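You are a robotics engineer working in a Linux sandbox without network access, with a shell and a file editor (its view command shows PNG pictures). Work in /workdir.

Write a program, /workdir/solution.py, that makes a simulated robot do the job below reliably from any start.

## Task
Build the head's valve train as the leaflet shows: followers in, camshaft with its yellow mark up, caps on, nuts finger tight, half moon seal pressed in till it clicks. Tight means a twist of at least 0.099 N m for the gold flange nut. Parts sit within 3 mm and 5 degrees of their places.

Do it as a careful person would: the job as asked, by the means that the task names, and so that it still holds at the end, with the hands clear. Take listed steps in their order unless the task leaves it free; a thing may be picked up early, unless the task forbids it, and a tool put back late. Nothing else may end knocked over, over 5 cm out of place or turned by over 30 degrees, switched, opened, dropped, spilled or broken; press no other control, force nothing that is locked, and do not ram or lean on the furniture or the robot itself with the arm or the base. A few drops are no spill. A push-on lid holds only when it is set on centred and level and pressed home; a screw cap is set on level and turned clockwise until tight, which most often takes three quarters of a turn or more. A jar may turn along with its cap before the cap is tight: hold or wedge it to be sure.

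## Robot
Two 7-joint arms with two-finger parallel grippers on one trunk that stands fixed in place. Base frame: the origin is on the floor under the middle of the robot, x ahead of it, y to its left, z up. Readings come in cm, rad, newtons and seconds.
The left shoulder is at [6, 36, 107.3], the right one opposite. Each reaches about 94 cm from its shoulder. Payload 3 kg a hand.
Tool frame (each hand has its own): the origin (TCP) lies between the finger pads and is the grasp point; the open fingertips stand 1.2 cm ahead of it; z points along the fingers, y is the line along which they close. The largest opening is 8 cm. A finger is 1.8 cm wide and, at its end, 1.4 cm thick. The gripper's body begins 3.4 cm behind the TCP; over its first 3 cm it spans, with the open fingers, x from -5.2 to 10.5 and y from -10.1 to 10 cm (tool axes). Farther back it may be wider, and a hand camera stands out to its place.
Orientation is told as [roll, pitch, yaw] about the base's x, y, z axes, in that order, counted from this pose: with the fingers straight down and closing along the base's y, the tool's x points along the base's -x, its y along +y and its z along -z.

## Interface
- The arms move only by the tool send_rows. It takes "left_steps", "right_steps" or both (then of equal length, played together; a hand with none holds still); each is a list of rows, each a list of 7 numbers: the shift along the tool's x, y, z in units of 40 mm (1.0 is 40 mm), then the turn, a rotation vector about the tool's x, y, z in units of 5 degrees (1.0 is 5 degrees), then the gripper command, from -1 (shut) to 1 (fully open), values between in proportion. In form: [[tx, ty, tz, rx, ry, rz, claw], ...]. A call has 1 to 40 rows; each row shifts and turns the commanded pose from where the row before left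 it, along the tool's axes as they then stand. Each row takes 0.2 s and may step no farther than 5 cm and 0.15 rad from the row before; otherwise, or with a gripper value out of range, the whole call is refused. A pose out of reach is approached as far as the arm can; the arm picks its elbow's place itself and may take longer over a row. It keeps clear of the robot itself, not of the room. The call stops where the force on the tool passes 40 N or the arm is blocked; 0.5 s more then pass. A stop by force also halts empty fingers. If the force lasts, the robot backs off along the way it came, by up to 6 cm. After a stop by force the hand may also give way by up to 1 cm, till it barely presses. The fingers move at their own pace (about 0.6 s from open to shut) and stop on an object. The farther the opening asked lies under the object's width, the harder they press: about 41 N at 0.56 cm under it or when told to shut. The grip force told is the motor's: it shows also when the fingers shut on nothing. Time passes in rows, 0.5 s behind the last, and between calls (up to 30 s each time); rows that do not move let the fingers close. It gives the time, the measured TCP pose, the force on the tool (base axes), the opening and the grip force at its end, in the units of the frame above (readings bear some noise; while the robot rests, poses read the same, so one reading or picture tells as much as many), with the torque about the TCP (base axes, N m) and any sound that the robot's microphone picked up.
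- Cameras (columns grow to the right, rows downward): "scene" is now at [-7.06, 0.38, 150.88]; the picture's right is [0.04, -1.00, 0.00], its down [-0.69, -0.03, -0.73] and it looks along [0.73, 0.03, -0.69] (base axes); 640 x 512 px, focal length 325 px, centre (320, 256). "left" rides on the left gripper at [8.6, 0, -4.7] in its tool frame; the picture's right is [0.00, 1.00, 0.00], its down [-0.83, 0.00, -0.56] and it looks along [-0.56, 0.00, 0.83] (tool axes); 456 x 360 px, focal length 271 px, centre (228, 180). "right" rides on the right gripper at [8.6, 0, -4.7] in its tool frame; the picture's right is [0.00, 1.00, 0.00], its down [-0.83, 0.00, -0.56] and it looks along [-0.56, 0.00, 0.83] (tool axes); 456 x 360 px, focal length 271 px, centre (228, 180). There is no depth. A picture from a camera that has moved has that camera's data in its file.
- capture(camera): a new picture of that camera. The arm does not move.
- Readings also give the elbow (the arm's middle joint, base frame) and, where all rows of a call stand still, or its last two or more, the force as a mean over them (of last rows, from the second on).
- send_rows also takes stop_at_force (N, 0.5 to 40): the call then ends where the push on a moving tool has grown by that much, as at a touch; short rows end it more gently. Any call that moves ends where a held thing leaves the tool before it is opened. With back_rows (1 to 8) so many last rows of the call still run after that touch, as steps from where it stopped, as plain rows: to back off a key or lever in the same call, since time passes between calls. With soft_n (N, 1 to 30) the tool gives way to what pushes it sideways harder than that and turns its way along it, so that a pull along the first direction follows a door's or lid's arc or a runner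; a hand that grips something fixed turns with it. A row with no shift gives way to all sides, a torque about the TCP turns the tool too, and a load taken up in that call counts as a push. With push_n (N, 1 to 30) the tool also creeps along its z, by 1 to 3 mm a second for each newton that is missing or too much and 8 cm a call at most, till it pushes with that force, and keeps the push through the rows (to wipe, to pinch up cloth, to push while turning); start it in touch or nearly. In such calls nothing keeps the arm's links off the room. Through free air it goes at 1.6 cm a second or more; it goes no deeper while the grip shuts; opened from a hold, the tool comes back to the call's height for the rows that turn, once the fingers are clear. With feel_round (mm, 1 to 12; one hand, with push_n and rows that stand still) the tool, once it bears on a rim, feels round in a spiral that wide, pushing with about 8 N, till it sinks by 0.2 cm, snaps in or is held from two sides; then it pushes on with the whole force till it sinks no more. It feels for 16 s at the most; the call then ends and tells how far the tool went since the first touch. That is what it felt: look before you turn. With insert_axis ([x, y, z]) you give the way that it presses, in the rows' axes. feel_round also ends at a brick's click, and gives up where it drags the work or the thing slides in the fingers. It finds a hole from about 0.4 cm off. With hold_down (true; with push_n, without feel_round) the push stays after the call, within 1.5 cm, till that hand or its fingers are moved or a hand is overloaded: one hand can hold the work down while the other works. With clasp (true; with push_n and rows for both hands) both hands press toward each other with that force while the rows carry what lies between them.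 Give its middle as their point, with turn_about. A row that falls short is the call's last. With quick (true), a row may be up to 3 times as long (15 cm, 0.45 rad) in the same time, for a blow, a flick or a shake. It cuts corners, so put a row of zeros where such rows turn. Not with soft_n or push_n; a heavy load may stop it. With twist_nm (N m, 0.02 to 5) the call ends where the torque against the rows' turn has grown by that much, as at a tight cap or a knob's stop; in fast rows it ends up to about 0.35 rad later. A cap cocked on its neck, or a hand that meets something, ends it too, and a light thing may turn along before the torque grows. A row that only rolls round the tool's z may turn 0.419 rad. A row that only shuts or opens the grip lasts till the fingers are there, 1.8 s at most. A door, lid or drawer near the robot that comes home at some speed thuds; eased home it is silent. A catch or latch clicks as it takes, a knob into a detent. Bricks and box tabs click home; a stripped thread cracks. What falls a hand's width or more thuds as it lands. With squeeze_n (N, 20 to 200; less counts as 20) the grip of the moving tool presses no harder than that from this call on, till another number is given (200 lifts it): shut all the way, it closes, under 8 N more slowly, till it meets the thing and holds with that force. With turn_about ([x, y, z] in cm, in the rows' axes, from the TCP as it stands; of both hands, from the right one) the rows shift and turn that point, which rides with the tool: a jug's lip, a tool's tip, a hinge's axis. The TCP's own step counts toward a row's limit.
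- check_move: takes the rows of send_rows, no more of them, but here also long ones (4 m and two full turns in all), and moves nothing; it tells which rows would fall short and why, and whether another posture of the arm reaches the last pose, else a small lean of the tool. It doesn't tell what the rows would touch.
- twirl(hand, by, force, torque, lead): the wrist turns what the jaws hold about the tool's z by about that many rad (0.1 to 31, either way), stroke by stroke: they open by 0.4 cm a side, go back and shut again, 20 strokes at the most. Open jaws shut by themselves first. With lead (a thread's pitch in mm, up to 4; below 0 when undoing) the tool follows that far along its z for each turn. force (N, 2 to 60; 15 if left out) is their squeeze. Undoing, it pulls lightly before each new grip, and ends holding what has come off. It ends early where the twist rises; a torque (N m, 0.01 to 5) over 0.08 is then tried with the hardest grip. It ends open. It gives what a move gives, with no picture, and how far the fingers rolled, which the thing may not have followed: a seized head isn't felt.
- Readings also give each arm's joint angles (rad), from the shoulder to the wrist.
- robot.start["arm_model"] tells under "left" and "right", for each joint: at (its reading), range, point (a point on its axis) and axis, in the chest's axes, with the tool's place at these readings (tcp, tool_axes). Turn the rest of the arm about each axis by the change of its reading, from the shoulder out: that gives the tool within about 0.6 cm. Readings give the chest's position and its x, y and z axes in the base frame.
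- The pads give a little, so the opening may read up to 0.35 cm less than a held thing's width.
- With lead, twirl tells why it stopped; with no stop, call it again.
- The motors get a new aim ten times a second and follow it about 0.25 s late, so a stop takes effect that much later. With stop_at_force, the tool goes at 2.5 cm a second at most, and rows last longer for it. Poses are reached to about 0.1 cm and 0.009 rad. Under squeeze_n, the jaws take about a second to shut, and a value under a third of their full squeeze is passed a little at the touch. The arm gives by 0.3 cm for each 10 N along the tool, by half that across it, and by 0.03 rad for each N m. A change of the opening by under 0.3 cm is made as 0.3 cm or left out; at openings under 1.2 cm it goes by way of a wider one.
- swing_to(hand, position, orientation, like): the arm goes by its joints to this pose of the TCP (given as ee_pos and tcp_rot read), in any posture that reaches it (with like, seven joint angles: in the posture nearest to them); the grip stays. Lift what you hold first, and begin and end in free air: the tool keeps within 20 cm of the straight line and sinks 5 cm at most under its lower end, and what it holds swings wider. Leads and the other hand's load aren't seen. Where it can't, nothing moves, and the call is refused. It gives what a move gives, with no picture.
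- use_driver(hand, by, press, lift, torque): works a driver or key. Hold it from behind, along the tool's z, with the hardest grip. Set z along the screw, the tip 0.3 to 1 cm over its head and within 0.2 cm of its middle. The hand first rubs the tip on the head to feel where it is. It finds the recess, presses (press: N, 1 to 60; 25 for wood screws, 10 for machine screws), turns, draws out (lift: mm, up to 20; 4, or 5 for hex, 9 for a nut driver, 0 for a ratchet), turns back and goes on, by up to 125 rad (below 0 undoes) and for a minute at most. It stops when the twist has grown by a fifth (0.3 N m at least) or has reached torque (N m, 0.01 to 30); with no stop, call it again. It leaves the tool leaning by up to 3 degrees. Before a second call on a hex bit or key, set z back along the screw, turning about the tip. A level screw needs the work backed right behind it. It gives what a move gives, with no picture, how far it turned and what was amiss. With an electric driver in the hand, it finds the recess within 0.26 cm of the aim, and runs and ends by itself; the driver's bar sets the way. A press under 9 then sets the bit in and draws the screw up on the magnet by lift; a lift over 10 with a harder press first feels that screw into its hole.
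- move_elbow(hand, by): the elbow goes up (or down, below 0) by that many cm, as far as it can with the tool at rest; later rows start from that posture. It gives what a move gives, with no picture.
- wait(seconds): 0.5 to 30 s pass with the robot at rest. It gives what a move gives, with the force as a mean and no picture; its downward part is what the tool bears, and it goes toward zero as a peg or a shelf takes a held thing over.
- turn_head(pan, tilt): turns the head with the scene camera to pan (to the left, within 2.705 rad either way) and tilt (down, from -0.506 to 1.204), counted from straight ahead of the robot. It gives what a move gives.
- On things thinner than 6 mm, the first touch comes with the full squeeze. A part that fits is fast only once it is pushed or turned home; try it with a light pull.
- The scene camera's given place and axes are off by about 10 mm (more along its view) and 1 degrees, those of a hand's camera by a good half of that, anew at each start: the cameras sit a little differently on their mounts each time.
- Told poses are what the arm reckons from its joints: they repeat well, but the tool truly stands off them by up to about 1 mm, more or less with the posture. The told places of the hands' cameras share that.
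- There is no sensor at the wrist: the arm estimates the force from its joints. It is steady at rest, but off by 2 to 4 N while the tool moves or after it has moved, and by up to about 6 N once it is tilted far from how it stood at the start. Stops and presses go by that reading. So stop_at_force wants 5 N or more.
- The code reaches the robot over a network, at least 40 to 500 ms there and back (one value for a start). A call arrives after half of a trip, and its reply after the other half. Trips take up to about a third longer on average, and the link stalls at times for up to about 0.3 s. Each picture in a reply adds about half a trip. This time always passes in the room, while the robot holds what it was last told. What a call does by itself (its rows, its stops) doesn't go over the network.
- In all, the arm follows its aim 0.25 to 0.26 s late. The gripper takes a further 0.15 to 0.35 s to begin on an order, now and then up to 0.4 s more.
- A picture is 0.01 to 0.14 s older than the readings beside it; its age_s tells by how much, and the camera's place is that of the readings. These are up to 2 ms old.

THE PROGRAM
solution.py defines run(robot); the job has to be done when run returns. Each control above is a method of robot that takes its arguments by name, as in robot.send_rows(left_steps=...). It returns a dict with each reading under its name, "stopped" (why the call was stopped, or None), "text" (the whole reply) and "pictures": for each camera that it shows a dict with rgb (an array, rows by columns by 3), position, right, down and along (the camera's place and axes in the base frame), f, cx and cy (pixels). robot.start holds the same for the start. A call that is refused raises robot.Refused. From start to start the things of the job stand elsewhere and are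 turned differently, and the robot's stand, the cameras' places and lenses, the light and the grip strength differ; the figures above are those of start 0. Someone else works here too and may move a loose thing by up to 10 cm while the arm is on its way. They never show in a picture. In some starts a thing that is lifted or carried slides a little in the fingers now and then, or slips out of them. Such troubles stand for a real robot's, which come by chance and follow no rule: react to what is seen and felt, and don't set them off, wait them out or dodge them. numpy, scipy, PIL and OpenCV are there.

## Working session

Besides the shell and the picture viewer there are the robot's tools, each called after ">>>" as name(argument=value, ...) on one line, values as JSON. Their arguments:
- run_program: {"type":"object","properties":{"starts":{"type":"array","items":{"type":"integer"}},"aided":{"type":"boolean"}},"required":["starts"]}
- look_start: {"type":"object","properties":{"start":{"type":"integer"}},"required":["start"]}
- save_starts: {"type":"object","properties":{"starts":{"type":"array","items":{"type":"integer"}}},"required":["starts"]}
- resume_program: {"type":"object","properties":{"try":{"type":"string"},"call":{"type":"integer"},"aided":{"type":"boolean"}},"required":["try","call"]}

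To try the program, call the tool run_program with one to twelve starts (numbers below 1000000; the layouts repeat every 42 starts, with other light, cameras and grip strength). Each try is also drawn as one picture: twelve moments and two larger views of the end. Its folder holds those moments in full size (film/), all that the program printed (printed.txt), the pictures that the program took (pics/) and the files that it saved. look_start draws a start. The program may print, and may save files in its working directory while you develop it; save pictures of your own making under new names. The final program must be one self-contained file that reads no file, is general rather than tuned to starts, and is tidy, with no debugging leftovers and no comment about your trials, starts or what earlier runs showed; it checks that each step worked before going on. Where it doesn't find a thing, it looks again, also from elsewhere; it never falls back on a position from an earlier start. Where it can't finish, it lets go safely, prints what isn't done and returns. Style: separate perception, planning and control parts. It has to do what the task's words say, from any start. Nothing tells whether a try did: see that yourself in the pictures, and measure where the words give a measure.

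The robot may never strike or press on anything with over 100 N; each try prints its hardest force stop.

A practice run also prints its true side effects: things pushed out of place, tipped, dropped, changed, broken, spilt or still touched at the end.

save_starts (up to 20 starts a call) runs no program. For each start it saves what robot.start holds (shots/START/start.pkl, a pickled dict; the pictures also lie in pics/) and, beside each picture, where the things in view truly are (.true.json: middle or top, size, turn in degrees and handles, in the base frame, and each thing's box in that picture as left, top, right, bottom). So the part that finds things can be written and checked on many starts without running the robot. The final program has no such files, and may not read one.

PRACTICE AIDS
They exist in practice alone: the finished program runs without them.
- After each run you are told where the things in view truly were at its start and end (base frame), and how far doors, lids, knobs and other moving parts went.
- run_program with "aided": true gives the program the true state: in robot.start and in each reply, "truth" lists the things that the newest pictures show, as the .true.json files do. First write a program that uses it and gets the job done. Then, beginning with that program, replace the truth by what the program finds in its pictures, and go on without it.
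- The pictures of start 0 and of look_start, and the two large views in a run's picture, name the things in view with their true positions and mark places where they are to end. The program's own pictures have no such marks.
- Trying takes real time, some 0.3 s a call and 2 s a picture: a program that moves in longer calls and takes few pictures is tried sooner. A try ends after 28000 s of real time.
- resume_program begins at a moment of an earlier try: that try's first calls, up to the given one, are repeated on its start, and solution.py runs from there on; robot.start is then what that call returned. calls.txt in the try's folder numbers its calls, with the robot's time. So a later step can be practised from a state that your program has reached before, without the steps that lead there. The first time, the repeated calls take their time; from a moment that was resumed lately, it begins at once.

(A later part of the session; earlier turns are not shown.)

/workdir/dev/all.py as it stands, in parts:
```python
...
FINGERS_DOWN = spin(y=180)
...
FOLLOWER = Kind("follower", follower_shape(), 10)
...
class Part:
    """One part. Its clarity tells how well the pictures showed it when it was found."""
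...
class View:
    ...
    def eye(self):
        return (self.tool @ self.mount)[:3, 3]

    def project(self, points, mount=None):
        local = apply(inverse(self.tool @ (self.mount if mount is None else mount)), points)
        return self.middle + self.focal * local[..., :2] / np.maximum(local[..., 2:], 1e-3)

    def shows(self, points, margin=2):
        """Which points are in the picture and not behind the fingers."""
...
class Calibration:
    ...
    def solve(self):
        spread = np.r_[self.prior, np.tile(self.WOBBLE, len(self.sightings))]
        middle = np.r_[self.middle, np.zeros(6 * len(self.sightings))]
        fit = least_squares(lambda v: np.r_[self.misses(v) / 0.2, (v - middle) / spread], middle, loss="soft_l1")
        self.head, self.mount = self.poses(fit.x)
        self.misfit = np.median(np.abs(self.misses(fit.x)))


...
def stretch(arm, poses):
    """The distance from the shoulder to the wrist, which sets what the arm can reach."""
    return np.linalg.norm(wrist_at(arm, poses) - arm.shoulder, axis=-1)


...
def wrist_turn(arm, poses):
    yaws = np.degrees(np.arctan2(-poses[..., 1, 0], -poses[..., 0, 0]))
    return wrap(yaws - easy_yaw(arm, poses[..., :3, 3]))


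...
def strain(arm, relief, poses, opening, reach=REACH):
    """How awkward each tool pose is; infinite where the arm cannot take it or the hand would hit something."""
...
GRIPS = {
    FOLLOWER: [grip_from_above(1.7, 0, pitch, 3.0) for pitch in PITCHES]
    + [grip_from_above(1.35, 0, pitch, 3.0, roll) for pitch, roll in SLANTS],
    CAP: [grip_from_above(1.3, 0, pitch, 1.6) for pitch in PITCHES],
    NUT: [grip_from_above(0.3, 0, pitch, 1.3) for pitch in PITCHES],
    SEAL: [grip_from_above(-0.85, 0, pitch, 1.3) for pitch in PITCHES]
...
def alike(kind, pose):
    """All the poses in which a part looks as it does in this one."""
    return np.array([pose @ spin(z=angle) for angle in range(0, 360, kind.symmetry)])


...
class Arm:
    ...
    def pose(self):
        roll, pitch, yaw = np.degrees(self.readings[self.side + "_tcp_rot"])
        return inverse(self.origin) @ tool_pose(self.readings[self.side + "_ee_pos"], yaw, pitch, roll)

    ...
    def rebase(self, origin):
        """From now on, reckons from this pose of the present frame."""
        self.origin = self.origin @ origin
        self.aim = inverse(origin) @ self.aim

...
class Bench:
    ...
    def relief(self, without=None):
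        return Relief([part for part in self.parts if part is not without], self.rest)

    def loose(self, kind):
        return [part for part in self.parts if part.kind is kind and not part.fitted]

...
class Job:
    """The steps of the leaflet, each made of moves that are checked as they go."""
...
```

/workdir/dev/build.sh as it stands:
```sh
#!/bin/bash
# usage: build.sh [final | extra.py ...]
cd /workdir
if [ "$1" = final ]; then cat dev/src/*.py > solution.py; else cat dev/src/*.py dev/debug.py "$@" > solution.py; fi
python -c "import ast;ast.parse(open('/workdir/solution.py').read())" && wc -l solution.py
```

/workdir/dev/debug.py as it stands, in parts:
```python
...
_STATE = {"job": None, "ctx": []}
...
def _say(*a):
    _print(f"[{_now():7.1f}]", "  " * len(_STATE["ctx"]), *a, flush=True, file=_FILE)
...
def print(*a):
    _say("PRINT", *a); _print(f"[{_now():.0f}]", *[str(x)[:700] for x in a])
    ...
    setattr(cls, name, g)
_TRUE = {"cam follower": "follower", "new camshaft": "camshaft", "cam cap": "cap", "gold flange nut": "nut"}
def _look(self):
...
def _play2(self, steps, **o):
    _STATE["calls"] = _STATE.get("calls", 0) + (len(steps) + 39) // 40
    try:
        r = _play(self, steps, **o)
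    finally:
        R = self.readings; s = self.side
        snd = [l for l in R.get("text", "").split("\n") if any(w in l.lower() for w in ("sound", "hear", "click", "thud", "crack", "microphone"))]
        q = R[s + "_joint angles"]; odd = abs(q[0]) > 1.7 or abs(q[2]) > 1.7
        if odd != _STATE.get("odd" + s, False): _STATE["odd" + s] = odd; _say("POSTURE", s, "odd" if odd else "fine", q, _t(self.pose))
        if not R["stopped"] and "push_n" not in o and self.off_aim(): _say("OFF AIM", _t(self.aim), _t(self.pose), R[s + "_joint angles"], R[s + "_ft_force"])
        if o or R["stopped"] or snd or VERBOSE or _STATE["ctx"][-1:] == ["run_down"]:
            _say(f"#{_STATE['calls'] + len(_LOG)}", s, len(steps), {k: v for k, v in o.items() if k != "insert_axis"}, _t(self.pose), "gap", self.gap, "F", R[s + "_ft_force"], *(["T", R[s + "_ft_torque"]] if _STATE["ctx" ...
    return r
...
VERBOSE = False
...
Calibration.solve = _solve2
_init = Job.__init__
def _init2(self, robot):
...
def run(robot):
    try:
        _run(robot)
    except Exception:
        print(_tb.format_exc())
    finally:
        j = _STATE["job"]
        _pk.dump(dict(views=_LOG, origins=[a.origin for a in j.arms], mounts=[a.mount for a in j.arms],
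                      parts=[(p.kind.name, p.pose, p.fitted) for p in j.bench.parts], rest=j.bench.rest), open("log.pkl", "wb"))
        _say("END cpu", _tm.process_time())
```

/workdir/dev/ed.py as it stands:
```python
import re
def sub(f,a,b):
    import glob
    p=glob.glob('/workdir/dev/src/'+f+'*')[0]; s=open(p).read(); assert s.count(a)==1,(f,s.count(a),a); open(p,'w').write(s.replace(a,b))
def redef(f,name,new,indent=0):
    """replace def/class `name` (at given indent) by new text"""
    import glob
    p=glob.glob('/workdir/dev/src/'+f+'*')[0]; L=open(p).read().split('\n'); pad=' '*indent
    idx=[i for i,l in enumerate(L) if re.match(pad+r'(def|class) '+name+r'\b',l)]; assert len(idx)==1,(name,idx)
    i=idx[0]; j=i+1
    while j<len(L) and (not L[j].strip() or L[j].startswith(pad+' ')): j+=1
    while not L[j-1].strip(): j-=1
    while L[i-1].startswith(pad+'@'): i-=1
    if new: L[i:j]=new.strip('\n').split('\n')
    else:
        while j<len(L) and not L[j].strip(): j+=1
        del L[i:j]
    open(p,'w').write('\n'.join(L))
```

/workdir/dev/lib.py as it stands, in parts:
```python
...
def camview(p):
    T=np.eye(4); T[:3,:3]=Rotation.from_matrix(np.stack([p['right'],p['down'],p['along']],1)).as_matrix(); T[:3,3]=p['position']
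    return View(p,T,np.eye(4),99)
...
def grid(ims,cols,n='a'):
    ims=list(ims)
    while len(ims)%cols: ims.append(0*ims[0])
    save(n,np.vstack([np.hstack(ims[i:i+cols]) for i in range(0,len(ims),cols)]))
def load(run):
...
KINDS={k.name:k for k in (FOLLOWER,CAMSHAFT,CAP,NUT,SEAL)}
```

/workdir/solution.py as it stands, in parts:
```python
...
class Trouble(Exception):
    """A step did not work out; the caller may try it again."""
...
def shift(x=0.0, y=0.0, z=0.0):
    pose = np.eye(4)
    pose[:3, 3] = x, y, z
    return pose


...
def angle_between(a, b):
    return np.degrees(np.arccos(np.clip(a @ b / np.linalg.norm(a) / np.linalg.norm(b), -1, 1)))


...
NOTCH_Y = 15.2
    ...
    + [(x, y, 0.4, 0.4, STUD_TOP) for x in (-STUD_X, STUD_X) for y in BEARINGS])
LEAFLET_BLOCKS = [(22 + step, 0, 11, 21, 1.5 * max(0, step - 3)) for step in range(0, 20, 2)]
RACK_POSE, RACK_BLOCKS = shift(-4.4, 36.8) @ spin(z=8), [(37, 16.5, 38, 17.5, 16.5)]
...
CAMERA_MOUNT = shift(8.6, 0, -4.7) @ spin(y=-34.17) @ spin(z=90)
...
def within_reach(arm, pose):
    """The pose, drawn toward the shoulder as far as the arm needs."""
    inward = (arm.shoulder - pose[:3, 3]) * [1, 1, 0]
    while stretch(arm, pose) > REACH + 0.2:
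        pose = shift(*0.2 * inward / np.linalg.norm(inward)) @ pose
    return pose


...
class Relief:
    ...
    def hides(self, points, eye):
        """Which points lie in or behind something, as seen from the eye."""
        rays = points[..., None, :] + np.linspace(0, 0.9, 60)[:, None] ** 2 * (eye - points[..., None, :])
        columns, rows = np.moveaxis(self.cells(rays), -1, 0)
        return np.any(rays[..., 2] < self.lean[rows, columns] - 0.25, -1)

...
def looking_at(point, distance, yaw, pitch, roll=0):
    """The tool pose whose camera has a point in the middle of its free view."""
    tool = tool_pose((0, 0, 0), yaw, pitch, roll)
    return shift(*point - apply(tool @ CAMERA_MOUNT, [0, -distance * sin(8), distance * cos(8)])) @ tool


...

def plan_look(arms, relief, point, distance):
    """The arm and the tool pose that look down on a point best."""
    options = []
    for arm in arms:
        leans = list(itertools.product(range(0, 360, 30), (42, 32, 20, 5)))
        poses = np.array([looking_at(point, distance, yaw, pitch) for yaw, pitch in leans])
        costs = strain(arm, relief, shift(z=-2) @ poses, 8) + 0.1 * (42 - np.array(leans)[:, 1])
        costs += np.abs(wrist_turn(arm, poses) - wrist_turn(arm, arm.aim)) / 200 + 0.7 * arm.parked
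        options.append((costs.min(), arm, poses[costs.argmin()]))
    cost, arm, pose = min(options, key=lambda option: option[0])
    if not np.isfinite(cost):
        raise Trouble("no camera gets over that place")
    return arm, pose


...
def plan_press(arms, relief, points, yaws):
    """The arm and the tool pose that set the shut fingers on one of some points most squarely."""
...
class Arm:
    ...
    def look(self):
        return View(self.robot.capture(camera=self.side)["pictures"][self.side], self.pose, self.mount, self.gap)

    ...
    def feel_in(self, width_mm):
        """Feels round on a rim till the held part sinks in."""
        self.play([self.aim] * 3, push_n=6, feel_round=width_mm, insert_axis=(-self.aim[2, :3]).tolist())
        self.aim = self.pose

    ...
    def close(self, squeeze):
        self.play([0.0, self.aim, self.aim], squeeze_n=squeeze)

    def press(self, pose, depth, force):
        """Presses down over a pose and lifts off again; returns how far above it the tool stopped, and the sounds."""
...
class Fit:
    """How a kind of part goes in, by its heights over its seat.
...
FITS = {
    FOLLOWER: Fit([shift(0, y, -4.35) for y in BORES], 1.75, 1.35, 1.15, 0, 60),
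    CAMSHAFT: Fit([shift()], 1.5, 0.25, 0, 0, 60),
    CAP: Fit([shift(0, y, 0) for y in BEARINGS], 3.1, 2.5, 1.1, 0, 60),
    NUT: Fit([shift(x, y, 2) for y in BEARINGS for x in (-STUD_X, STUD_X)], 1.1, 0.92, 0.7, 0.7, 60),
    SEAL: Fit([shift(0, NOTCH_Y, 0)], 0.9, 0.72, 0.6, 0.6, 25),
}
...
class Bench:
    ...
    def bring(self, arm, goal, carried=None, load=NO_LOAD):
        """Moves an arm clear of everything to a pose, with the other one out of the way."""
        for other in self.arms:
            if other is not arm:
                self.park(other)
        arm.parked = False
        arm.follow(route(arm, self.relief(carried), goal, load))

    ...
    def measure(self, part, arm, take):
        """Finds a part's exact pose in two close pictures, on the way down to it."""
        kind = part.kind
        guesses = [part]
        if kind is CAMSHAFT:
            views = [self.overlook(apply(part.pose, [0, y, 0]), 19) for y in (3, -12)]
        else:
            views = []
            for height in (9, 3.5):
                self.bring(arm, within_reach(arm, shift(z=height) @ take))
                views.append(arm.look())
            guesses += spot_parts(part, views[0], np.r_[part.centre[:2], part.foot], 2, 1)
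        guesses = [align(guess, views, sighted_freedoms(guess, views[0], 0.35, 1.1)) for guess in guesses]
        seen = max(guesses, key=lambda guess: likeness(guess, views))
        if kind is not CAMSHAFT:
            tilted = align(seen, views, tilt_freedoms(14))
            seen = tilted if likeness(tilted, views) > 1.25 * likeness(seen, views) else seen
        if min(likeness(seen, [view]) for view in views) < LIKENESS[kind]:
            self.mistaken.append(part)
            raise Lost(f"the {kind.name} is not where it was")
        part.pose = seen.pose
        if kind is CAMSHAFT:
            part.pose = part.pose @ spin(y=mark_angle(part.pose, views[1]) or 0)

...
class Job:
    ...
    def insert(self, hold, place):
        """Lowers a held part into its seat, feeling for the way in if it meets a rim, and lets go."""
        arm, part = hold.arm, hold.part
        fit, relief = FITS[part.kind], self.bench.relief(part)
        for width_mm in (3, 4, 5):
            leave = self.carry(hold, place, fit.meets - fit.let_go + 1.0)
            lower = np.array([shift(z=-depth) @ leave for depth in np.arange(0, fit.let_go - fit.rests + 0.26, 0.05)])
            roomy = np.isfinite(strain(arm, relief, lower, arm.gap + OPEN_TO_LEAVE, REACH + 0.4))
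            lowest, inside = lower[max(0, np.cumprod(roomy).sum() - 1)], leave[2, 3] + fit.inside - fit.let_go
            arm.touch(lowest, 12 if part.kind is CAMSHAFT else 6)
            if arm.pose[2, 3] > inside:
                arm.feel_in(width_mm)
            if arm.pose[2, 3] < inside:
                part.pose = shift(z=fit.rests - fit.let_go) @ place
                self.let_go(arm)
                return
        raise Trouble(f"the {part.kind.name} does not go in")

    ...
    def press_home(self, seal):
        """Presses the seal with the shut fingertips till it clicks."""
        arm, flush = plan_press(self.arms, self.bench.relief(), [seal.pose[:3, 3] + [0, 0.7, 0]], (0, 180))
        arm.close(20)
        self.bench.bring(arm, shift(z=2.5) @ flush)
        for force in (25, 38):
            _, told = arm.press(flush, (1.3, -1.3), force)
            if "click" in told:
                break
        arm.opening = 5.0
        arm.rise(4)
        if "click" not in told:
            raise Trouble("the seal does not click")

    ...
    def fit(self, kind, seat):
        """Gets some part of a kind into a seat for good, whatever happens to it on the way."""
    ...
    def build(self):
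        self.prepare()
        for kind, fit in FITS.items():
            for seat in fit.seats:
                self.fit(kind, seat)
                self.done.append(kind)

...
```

```bash
cd /workdir; grep "plan\|PRINT" runs/027_start14/log.txt | cut -c1-200 | tail -12; cat dev/plan_test.py
```

```text
[  464.7]    < plan [follower(-15.97 21.74 -11.91 | -70.1 0.0 0.2), Leg[right take(-15.97 21.74 -9.01 | 79.9 -0.1 -0.1) leave(0.00 2.70 -0.30 | 80.0 -0.0 0.0) last=True w=3.0 cost=0.33]] cpu 0.1
[  475.8]    < plan [follower(-15.91 21.56 -11.91 | -70.1 0.0 0.2), Leg[right take(-15.92 21.55 -9.01 | 79.9 -0.1 -0.1) leave(0.00 2.70 -0.30 | 80.0 -0.0 0.0) last=True w=3.0 cost=0.33]] cpu 0.1
[  516.0]    < plan [follower(4.51 25.33 -11.01 | 7.1 0.0 0.0), Leg[left take(4.51 25.33 -7.99 | -42.9 -8.0 0.0) leave(-18.50 21.75 -9.04 | -70.0 -8.0 0.0) last=False w=3.0 cost=2.06]] cpu 1.8
[  534.4]    < plan [follower(4.35 25.38 -10.91 | 7.1 0.0 0.0), Leg[left take(4.35 25.38 -7.90 | -42.9 -8.0 0.0) leave(-18.50 21.75 -9.04 | -70.0 -8.0 0.0) last=False w=3.0 cost=1.97]] cpu 1.2
[  566.0]    < plan [follower(-18.47 21.77 -11.93 | -70.0 0.1 -0.0), Leg[right take(-18.46 21.77 -8.92 | 90.0 -8.1 0.0) leave(0.00 6.90 -0.19 | 90.0 -8.0 0.0) last=True w=3.0 cost=0.58]] cpu 0.1
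[  577.0]    < plan [follower(-18.44 21.50 -11.87 | -62.8 0.1 0.0), Leg[right take(-18.43 21.50 -8.86 | 87.1 -8.1 0.0) leave(0.00 6.90 -0.19 | 90.0 -8.0 0.0) last=True w=3.0 cost=0.58]] cpu 0.1
[  621.3]  PRINT stopped: no way to bring a follower to its place
[  628.1]  PRINT not done: 1 x follower
[  628.1]  PRINT not done: 1 x camshaft
[  628.1]  PRINT not done: 3 x cap
[  628.1]  PRINT not done: 6 x nut
[  628.1]  PRINT not done: 1 x seal
exec(open('/workdir/dev/lib.py').read())
import time
class FakeRobot:
    start=None
def layout(s):
    T={}
    for f in glob.glob(f'/workdir/shots/{s}/pics/*.true.json'):
        for t in json.load(open(f))['things']: T[(t['name'],tuple(t['centre']))]=t
    return list(T.values())
HEADS={**{s:(79.54,-11) for s in (6,11,14,28,40,41)},7:(79.54,9),20:(79.54,-21),16:(64.54,-36)}
def setup(s):
    r=FakeRobot(); r.start=pickle.load(open(f'/workdir/shots/{s}/start.pkl','rb'))
    job=Job(r); b=job.bench
    o=shift(*HEADS.get(s,(79.54,-1)),84.05)
    for a in job.arms: a.rebase(o)
    things=layout(s); N={"cam follower":FOLLOWER,"new camshaft":CAMSHAFT,"cam cap":CAP,"gold flange nut":NUT}
    for t in things:
        if t['name'] in N:
            k=N[t['name']]; b.parts.append(Part(k,inverse(o)@shift(*t['centre'])@spin(z=t['yaw']+90)@shift(*-k.shape.centre)))
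    b.rest=b.loose(CAMSHAFT)[0].pose if b.loose(CAMSHAFT) else None
    caps=sorted(b.loose(CAP),key=lambda p:p.pose[0,3])
    if len(caps)==3:
        d=caps[2].pose[:3,3]-caps[0].pose[:3,3]; d/=np.linalg.norm(d); c=caps[1].pose[:3,3]+11.1*d
        job.seal=Part(SEAL,shift(c[0],c[1],-9.47)@spin(z=np.degrees(np.arctan2(d[1],d[0]))+90),cradled=True)
    # fake bare spots
    sc=4; m=np.zeros((361,361),np.uint8); px=lambda p:np.round((np.array(p)[...,:2]+45)*sc).astype(np.int32)
    cv2.rectangle(m,tuple(px([-23,-45]).tolist()),tuple(px([12,33]).tolist()),1,-1)
    for kinds,pad in (((FOLLOWER,),3.6),((CAP,NUT),3.0)):
        pts=np.array([p.centre for p in b.parts if p.kind in kinds]+([job.seal.centre] if CAP in kinds and len(caps)==3 else []))
        if len(pts)>2:
            (cx,cy),(w,h),a=cv2.minAreaRect(pts[:,:2].astype(np.float32)); cv2.fillConvexPoly(m,px(cv2.boxPoints(((cx,cy),(w+2*pad,h+2*pad),a))),0)
    if b.rest is not None: cv2.fillConvexPoly(m,px(apply(b.rest,[[-3.6,-17,0],[3.6,-17,0],[3.6,14,0],[-3.6,14,0]])),0)
    cv2.rectangle(m,tuple(px([-9,-17]).tolist()),tuple(px([9,17]).tolist()),0,-1)
    room=cv2.distanceTransform(m,cv2.DIST_L2,5)/sc; yy,xx=np.nonzero(room>1.5)
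    job.spots=np.c_[xx/sc-45,yy/sc-45,0*xx+BENCH_Z,room[yy,xx]]
    return job,o
def _t(T):
    e=Rotation.from_matrix((T@FINGERS_DOWN)[:3,:3]).as_euler("ZYX",degrees=True); return f"({T[0,3]:.1f} {T[1,3]:.1f}|{e[0]:.0f} {e[1]:.0f} {e[2]:.0f})"
def simulate(s,verbose):
    global bare_spots
    job,o=setup(s); b=job.bench; bare_spots=lambda v:job.spots
    out=[]
    for kind,fit in FITS.items():
        if kind is SEAL: b.parts.append(job.seal)
        line=''
        for seat in fit.seats:
            goal=shift(z=fit.let_go)@seat
            for n in range(4):
                try: part,leg=job.plan(b.loose(kind),goal)
                except (Trouble,ValueError) as t: line+=' XX'; 
                else:
                    if verbose: print(kind.name,leg.arm.side,_t(leg.take),_t(leg.leave),leg.last,round(leg.cost,2),stretch(leg.arm,np.array([leg.take,leg.leave])).round(1),leg.grip.width)
                    line+=f" {leg.arm.side[0]}{leg.cost:.1f}"+("" if leg.grip.square else "~"+_t(leg.take)+_t(leg.leave))+('' if leg.last else '>')
                    if kind in (FOLLOWER,CAP,NUT): b.taken.append(part.at(part.pose))
                    part.cradled=False; part.pose=leg.leave@inverse(leg.grip.pose)
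                    if not leg.last: continue
                    part.pose=shift(z=-fit.let_go)@part.pose; part.fitted=True
                    if kind is NUT:
                        try: st=plan_strokes(job.arms,b.relief(part),part.pose[:3,3],2.4); line+=f"[{st.arm.side[0]}{st.pitch}/{st.sweep}]"
                        except Trouble: line+='[XX]'
                    if kind is SEAL:
                        try: a,p=plan_press(job.arms,b.relief(),[part.pose[:3,3]+[0,.7,0]],(0,180)); line+=f"[{a.side[0]}{_t(p)}]"
                        except Trouble: line+='[XX]'
                break
        out.append(kind.name[:3]+line)
    print(s,' | '.join(out),flush=True)
if __name__=='__main__':
    for s in [int(a) for a in sys.argv[1:] if a!='v']: simulate(s,'v' in sys.argv)
```

```bash
cd /workdir; cat > /tmp/t.py <<'E'
exec(open('/workdir/dev/lib.py').read())
class R: start=pickle.load(open('/workdir/shots/14/start.pkl','rb'))
L=load('027_start14'); job=Job(R()); b=job.bench
for a,o in zip(job.arms,L['origins']): a.rebase(o)
b.parts=[Part(KINDS[n],p,fitted=f) for n,p,f in L['parts']]; b.rest=L['rest']
p=b.loose(FOLLOWER)[0]; print(p.pose[:3,3],[a.shoulder for a in job.arms])
rel=b.relief(p)
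for arm in job.arms:
  res=[]
  for g in GRIPS[FOLLOWER]:
    tools=alike(FOLLOWER,p.pose)@g.pose
    c=strain(arm,rel,tools,4.3,reach=80); st=stretch(arm,tools)
    if np.isfinite(c).any():
        k=np.where(np.isfinite(c),st,99).argmin(); res.append((st[k],Rotation.from_matrix((tools[k]@FINGERS_DOWN)[:3,:3]).as_euler('ZYX',degrees=True),wrist_turn(arm,tools[k])))
  for r in sorted(res,key=lambda r:r[0])[:5]: print(arm.side,r)
E
python /tmp/t.py
```

```text
[  2.952  19.225 -10.786] [array([-73.431,  47.086,  23.214]), array([-73.5  , -24.947,  23.286])]
```

```bash
cd /workdir; cat > /tmp/t.py <<'E'
exec(open('/workdir/dev/lib.py').read())
L=load('027_start14'); pt=np.array([12,20,-4.])
idx=[i for i in range(13,len(L['views'])) if L['V'][i].shows(pt,40)]
print(idx,[L['V'][i].eye.round(0) for i in idx])
L0=load('027_start0'); idx0=[i for i in range(13,len(L0['views'])) if L0['V'][i].shows(pt,25)]
print(idx0,[L0['V'][i].eye.round(0) for i in idx0])
ims=[]
for v in [L['V'][i] for i in idx[:1]+idx[-2:]]+[L0['V'][i] for i in idx0[-3:]]:
    im=(255*(v.rgb/255)**.7).astype(np.uint8)
    for a,b in [((11,-21,0),(11,21,0)),((11,21,0),(11,21,-12)),((11,21,0),(30,21,0)),((11,21,-12),(30,21,-12))]:
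        P=np.linspace(a,b,60); 
        for u in v.project(P)[v.shows(P)]: cv2.circle(im,tuple(np.round(u).astype(int).tolist()),0,(255,0,0),-1)
    cv2.putText(im,str(v.number),(3,14),0,.5,(0,255,0),1); ims.append(im)
grid(ims,3)
E
python /tmp/t.py
```

```text
[17, 45] [array([-18.,  24.,   6.]), array([-3., 32.,  5.])]
[61, 102] [array([-10.,   9.,   8.]), array([ 1., 23., 14.])]
```

View /workdir/view/a.png

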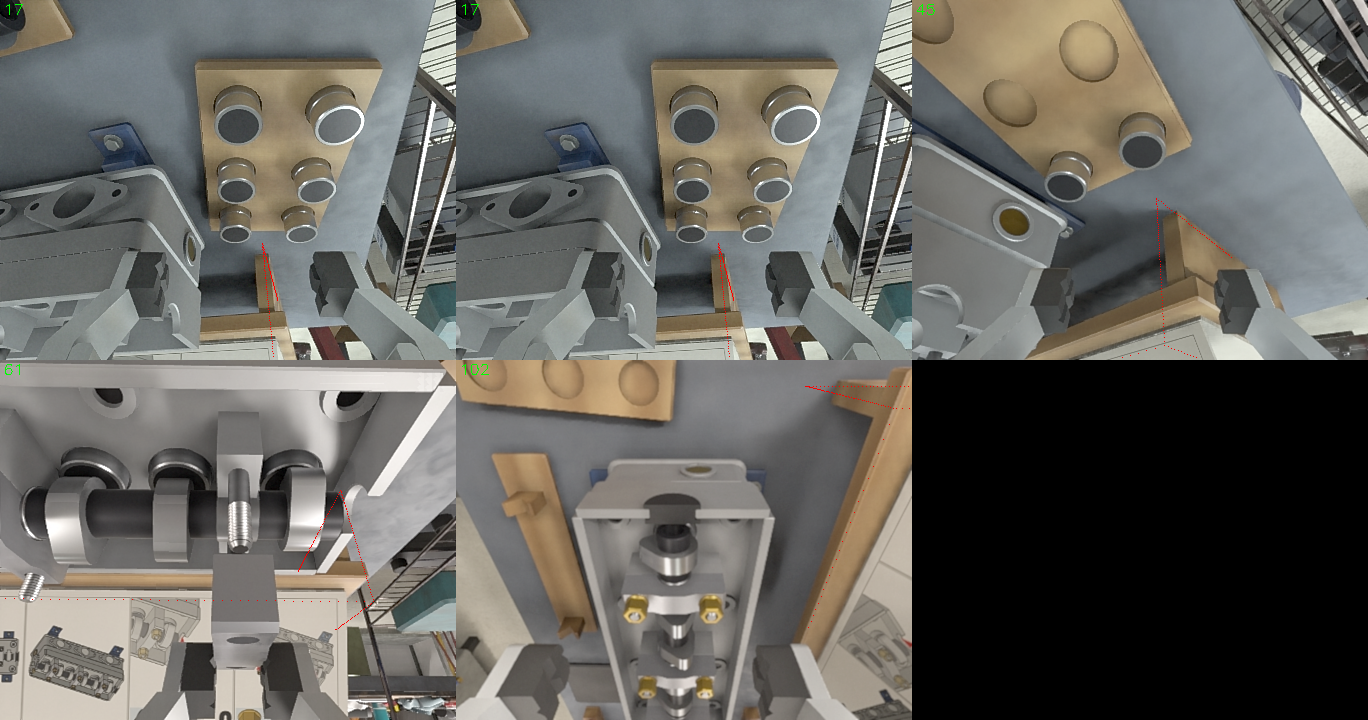

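```bash
cd /workdir; cat > /tmp/t.py <<'E'
exec(open('/workdir/dev/lib.py').read())
L=load('027_start14'); L0=load('027_start0')
ims=[]
for v,(u0,v0) in [(L['V'][17],(200,240)),(L['V'][45],(220,200)),(L0['V'][102],(336,0))]:
    c=v.rgb[v0:v0+120,u0:u0+120]; im=cv2.resize(c,None,fx=4,fy=4,interpolation=cv2.INTER_CUBIC); im=(255*(np.clip(im,0,255)/255)**.7).astype(np.uint8)
    for k in range(0,120,20):
        cv2.putText(im,str(u0+k),(k*4,12),0,.4,(0,255,0),1); cv2.putText(im,str(v0+k),(0,k*4+12),0,.4,(0,255,255),1)
        for j in range(0,120,20): cv2.circle(im,(k*4+2,j*4+2),1,(255,0,0),-1)
    ims.append(im)
grid(ims,3)
E
python /tmp/t.py
```

```text
(no output)
```

View /workdir/view/a.png

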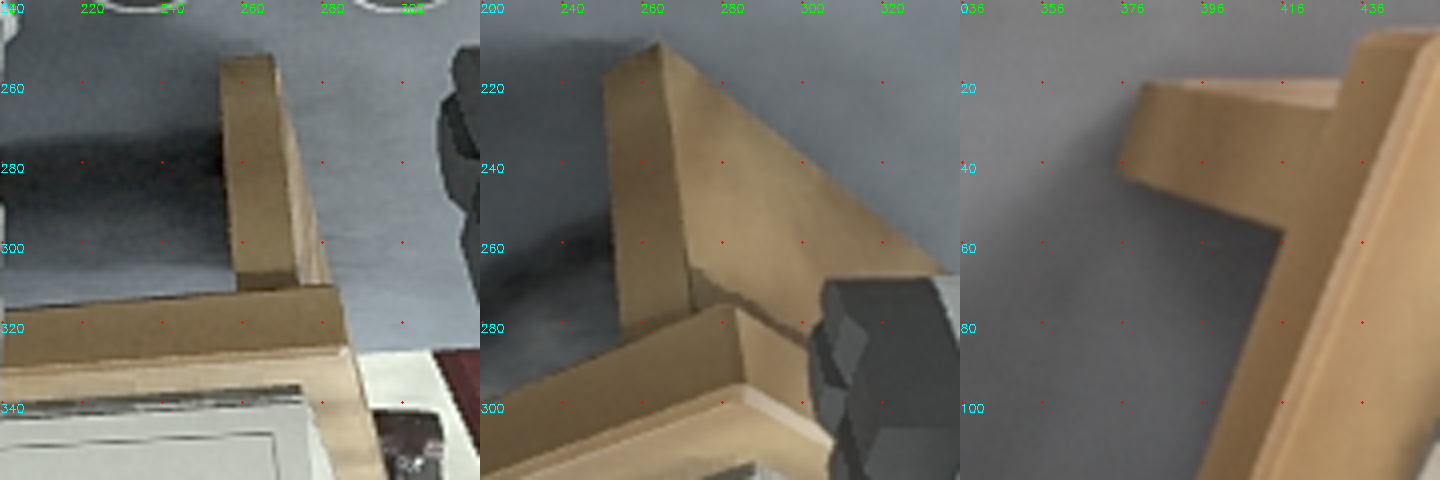

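```bash
cd /workdir; cat >> dev/lib.py <<'E'
def tri(*obs):
    A=np.zeros((3,3)); b=np.zeros(3); rays=[]
    for v,u,w in obs:
        d=(v.tool@v.mount)[:3,:3]@np.r_[(np.array([u,w])-v.middle)/v.focal,1]; d/=np.linalg.norm(d); P=np.eye(3)-np.outer(d,d); A+=P; b+=P@v.eye; rays.append((P,v.eye))
    x=np.linalg.solve(A,b); return x.round(2),[round(float(np.linalg.norm(P@(x-e))),2) for P,e in rays]
E
cat > /tmp/t.py <<'E'
exec(open('/workdir/dev/lib.py').read())
L=load('027_start14'); L0=load('027_start0'); a,b,c=L['V'][17],L['V'][45],L0['V'][102]
print('foot',tri((a,268,253.5),(b,264.5,210.5)),tri((a,268,253.5),(b,264.5,210.5),(c,382.5,20.5)))
print('ledge low',tri((a,283,311),(b,283.5,276)),tri((a,283,311),(b,283.5,276),(c,436,8.5)))
print('ledge top',tri((a,286.5,326),(b,285.5,295.5)),tri((a,286.5,326),(b,285.5,295.5),(c,455,7.5)))
E
python /tmp/t.py
```

```text
foot (array([ 13.47,  21.42, -11.83]), [0.01, 0.01]) (array([ 13.62,  21.39, -11.91]), [0.03, 0.06, 0.05])
ledge low (array([13.46, 22.35, -4.8 ]), [0.01, 0.01]) (array([13.2 , 22.44, -4.71]), [0.08, 0.06, 0.06])
ledge top (array([13.05, 22.51, -3.17]), [0.0, 0.0]) (array([13.14, 22.52, -3.18]), [0.02, 0.05, 0.07])
```

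```bash
cd /workdir; cat > /tmp/t.py <<'E'
exec(open('/workdir/dev/lib.py').read())
HEADS={**{s:(79.5,-11) for s in (6,11,14,28,40,41)},7:(79.5,9),20:(79.5,-21),16:(64.5,-36)}
ims=[]
for s in (16,20,7,14):
    S=pickle.load(open(f'/workdir/shots/{s}/start.pkl','rb')); v=camview(S['pictures']['scene']); o=np.r_[HEADS[s],84.05]
    u=v.project(o+[20,0,5]); u0,v0=(u-[80,70]).astype(int)
    im=cv2.resize(v.rgb[v0:v0+140,u0:u0+160],None,fx=2.25,fy=2.25,interpolation=cv2.INTER_CUBIC).clip(0,255).astype(np.uint8)
    for sl,col in ((1.0,(0,255,0)),(1.5,(255,0,0)),(2.5,(0,0,255))):
        for y in (-22.5,22.5):
            d=np.array([1,0,sl])/np.hypot(1,sl)
            for k in range(0,33,2):
                p=(v.project(o+[14,y,-3.2]+k*d)-[u0,v0])*2.25; cv2.circle(im,tuple(p.round().astype(int).tolist()),1,col,-1)
    ims.append(im)
grid(ims,4)
E
python /tmp/t.py
```

```text
(no output)
```

View /workdir/view/a.png

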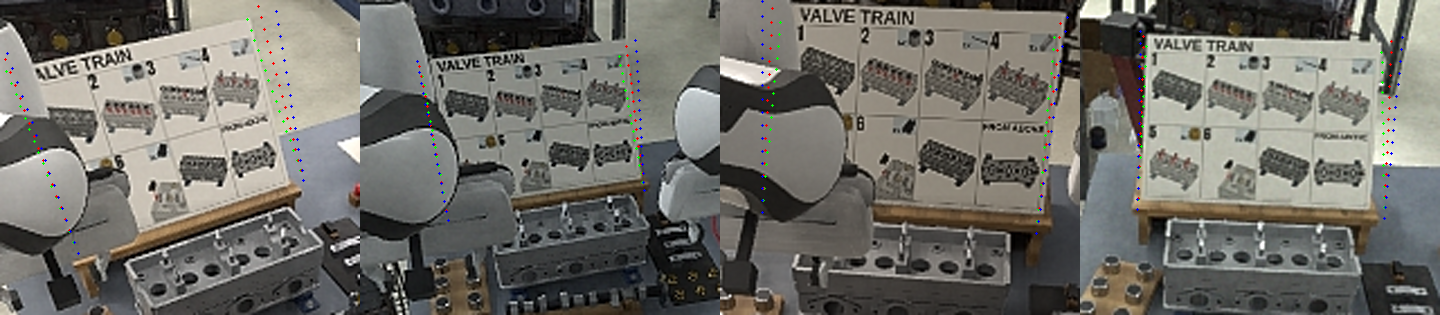

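```bash
cd /workdir; cat > /tmp/p4.py <<'E'
exec(open('/workdir/dev/ed.py').read())
sub('b_','LEAFLET_BLOCKS = [(22 + step, 0, 11, 21, 1.5 * max(0, step - 3)) for step in range(0, 20, 2)]','LEAFLET_BLOCKS = [(22.7 + step, 0, 10, 22.8, 1.6 * step - 2.9) for step in range(18)]')
redef('e_','plan_look','''
def plan_look(arms, relief, point, distance, unlike=None):
    """The arm and the tool pose that look down on a point best, if need be unlike a camera at another place."""
    choices = np.array(list(itertools.product((distance, distance + 4, distance + 9), range(0, 360, 30), (42, 32, 20, 5))))
    poses = np.array([looking_at(point, *choice) for choice in choices])
    eyes = (poses @ CAMERA_MOUNT)[:, :3, 3]
    flaws = 0.25 * (choices[:, 0] - distance) + 0.1 * (42 - choices[:, 2])
    flaws += [5 * relief.hides(point + [0, 0, 1.5], eye) for eye in eyes]
    if unlike is not None:
        flaws += [0.15 * max(0, 40 - angle_between(eye - point, unlike - point)) for eye in eyes]
    costs = np.array([strain(arm, relief, shift(z=-2) @ poses, 8) + flaws + 0.7 * arm.parked
                      + np.abs(wrist_turn(arm, poses) - wrist_turn(arm, arm.aim)) / 200 for arm in arms])
    if not np.isfinite(costs.min()):
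        raise Trouble("no camera gets over that place")
    side, best = np.unravel_index(costs.argmin(), costs.shape)
    return arms[side], poses[best]
''')
sub('g_','''            views = []
            for height in (9, 3.5):
                self.bring(arm, within_reach(arm, shift(z=height) @ take))
                views.append(arm.look())
''','''            close = within_reach(arm, shift(z=3.5) @ take)
            _, above = plan_look([arm], self.relief(), part.centre, 15, (close @ arm.mount)[:3, 3])
            views = []
            for pose, opening in ((above, 8.0), (close, arm.opening)):
                arm.opening = opening
                self.bring(arm, pose)
                views.append(arm.look())
''')
sub('g_','"""Finds a part\'s exact pose in two close pictures, on the way down to it."""','"""Finds a part\'s exact pose in two close pictures: one from above, one on the way down to it."""')
sub('g_','''            if arm.pose[2, 3] > inside:
                arm.feel_in(width_mm)
''','''            if arm.pose[2, 3] > inside:
                rim = min(arm.pose[2, 3], leave[2, 3] + fit.meets - fit.let_go + 0.3)
                inside = max(inside, rim - (fit.meets - fit.inside) - 0.1)
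                arm.feel_in(width_mm)
''')
sub('g_','''        arm, flush = plan_press(self.arms, self.bench.relief(), [seal.pose[:3, 3] + [0, 0.7, 0]], (0, 180))
        arm.close(20)
        self.bench.bring(arm, shift(z=2.5) @ flush)
        for force in (25, 38):
            _, told = arm.press(flush, (1.3, -1.3), force)
''','''        arm, flush = plan_press(self.arms, self.bench.relief(), [(0, NOTCH_Y + 0.7, 0)], (0, 180))
        arm.close(20)
        self.bench.bring(arm, shift(z=2.5) @ flush)
        for force in (25, 37):
            _, told = arm.press(flush, (1.3, -3.0), force)
''')
sub('g_','SEAL: Fit([shift(0, NOTCH_Y, 0)], 0.9, 0.72, 0.6, 0.6, 25)','SEAL: Fit([shift(0, NOTCH_Y, 0)], 0.9, 0.72, 0.6, 0.15, 25)')
s=open('/workdir/dev/debug.py').read()
s=s.replace('"gold flange nut": "nut"}','"gold flange nut": "nut", "half moon seal": "seal"}')
s=s.replace('''_init = Job.__init__''','''_SNAPS = []
_fit = Job.fit
def _pack(p): return (p.kind.name, p.pose.copy(), p.cradled, p.fitted)
def _fit2(self, kind, seat):
    b = self.bench; call = _STATE.get("calls", 0) + len(_LOG)
    _SNAPS.append(dict(call=call, kind=kind.name, done=[k.name for k in self.done], parts=[_pack(p) for p in b.parts], taken=[_pack(p) for p in b.taken], rest=b.rest,
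                       surveys=[getattr(v, "number", None) for v in b.surveys], arms=[dict(origin=a.origin, mount=a.mount, aim=a.aim, opening=a.opening, parked=a.parked) for a in self.arms]))
    _say("SNAP", len(_SNAPS) - 1, "call", call)
    return _fit(self, kind, seat)
Job.fit = _fit2
_init = Job.__init__''')
s=s.replace("_pk.dump(dict(views=_LOG,","_pk.dump(dict(snaps=_SNAPS, views=_LOG,")
s=s.replace('''_STATE["calls"] + len(_LOG)}", s''','''_STATE["calls"] + len(_LOG)}", s''')
s=s.replace('''if o or R["stopped"] or snd or VERBOSE or _STATE["ctx"][-1:] == ["run_down"]:''','''if o or R["stopped"] or snd or VERBOSE or _STATE["ctx"][-1:] == ["run_down"]:''')
open('/workdir/dev/debug.py','w').write(s)
E
python /tmp/p4.py
cat > dev/resume.py <<'E'
"""python dev/resume.py RUN SNAP [count] [extra.py..] -> builds solution.py that goes on from that snapshot; prints the call number"""
exec(open('/workdir/dev/lib.py').read())
import base64,subprocess
L=load(sys.argv[1]); S=L['snaps'][int(sys.argv[2])]; count=int(sys.argv[3]) if len(sys.argv)>3 else 99
S['spots']=bare_spots([L['V'][i] for i in S['surveys'][-6:] if i is not None]).astype(np.float32)[::3]
open('/workdir/dev/x_resume.py','w').write(f'''
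import base64 as _b64
_S = _pk.loads(_b64.b64decode({base64.b64encode(pickle.dumps(json.loads(json.dumps(S,default=lambda a:a.tolist())))).decode()!r}))
_K = {{k.name: k for k in FITS}}
bare_spots = lambda views: np.array(_S["spots"])
def _build(self):
    b = self.bench; un = lambda l: [Part(_K[n], np.array(p), cradled=c, fitted=f) for n, p, c, f in l]
    b.parts, b.taken, b.rest = un(_S["parts"]), un(_S["taken"]), np.array(_S["rest"])
    self.done = [_K[n] for n in _S["done"]]
    for a, d in zip(self.arms, _S["arms"]):
        a.origin, a.mount, a.aim, a.opening, a.parked = np.array(d["origin"]), np.array(d["mount"]), np.array(d["aim"]), d["opening"], d["parked"]
    if "_first" in globals(): _first(self)
    for kind, seat in [(k, s) for k, f in FITS.items() for s in f.seats][len(self.done):][:{count}]:
        self.fit(kind, seat); self.done.append(kind)
Job.build = _build
''')
subprocess.run(['/workdir/dev/build.sh','dev/x_resume.py']+sys.argv[4:]); print('resume at call',S['call'],S['kind'])
E
timeout 550 python dev/plan_test.py 14 6 20 2>&1 | cut -c1-900; dev/build.sh
```

```text
14 fol r0.7 l0.2> r0.1 l0.9> r0.1 l1.3> r0.4 l2.1> r0.6 l8.8~(3.0 19.3|-83 -24 9)(-17.2 21.2|-70 -24 9)> l1.0 | cam r0.3 | cap r0.2 r0.5 r0.2 | nut r0.0[r0/240] r0.2[r0/240] r0.1[r0/240] r1.0[r-15/60] r0.0[r0/240] r0.0[r0/240] | sea r6.9~(7.7 -25.9|89 -12 -9)(-16.5 23.5|30 -12 -9)> l0.5[l(-0.0 15.9|0 -0 0)]
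6 fol r1.0 r2.1 l0.4> r0.1 l1.3> r0.4 l1.9> r0.6 l2.1 | cam r0.3 | cap r0.2 r0.5 r0.2 | nut r0.0[r0/240] r0.2[r0/240] r0.1[r0/240] r1.0[r-15/60] r0.0[r0/240] r0.1[r0/240] | sea r9.5~(8.4 -25.1|92 -18 -12)(-19.0 26.0|30 -18 -12)> l0.5[l(-0.0 15.9|0 -0 0)]
20 fol r0.2 r1.0 l1.0> r0.2 l1.3> r0.2 l9.3~(4.6 26.5|-132 18 12)(-14.8 28.2|-70 18 12)> r0.1 l13.8~(4.4 20.3|-82 -24 18)(-19.5 21.5|-80 -24 18)> r0.3 | cam r1.5 | cap r0.2 r0.2 r0.8 | nut r0.0[r0/240] r0.0[r0/240] r0.0[r0/240] r0.2[r0/240] r0.1[r0/240] r0.3[r0/240] | sea r12.6~(9.3 -24.9|88 -12 -18)(-17.2 25.0|150 -12 -18)> r0.3[r(-0.0 15.9|0 -0 0)]
1714 solution.py
```

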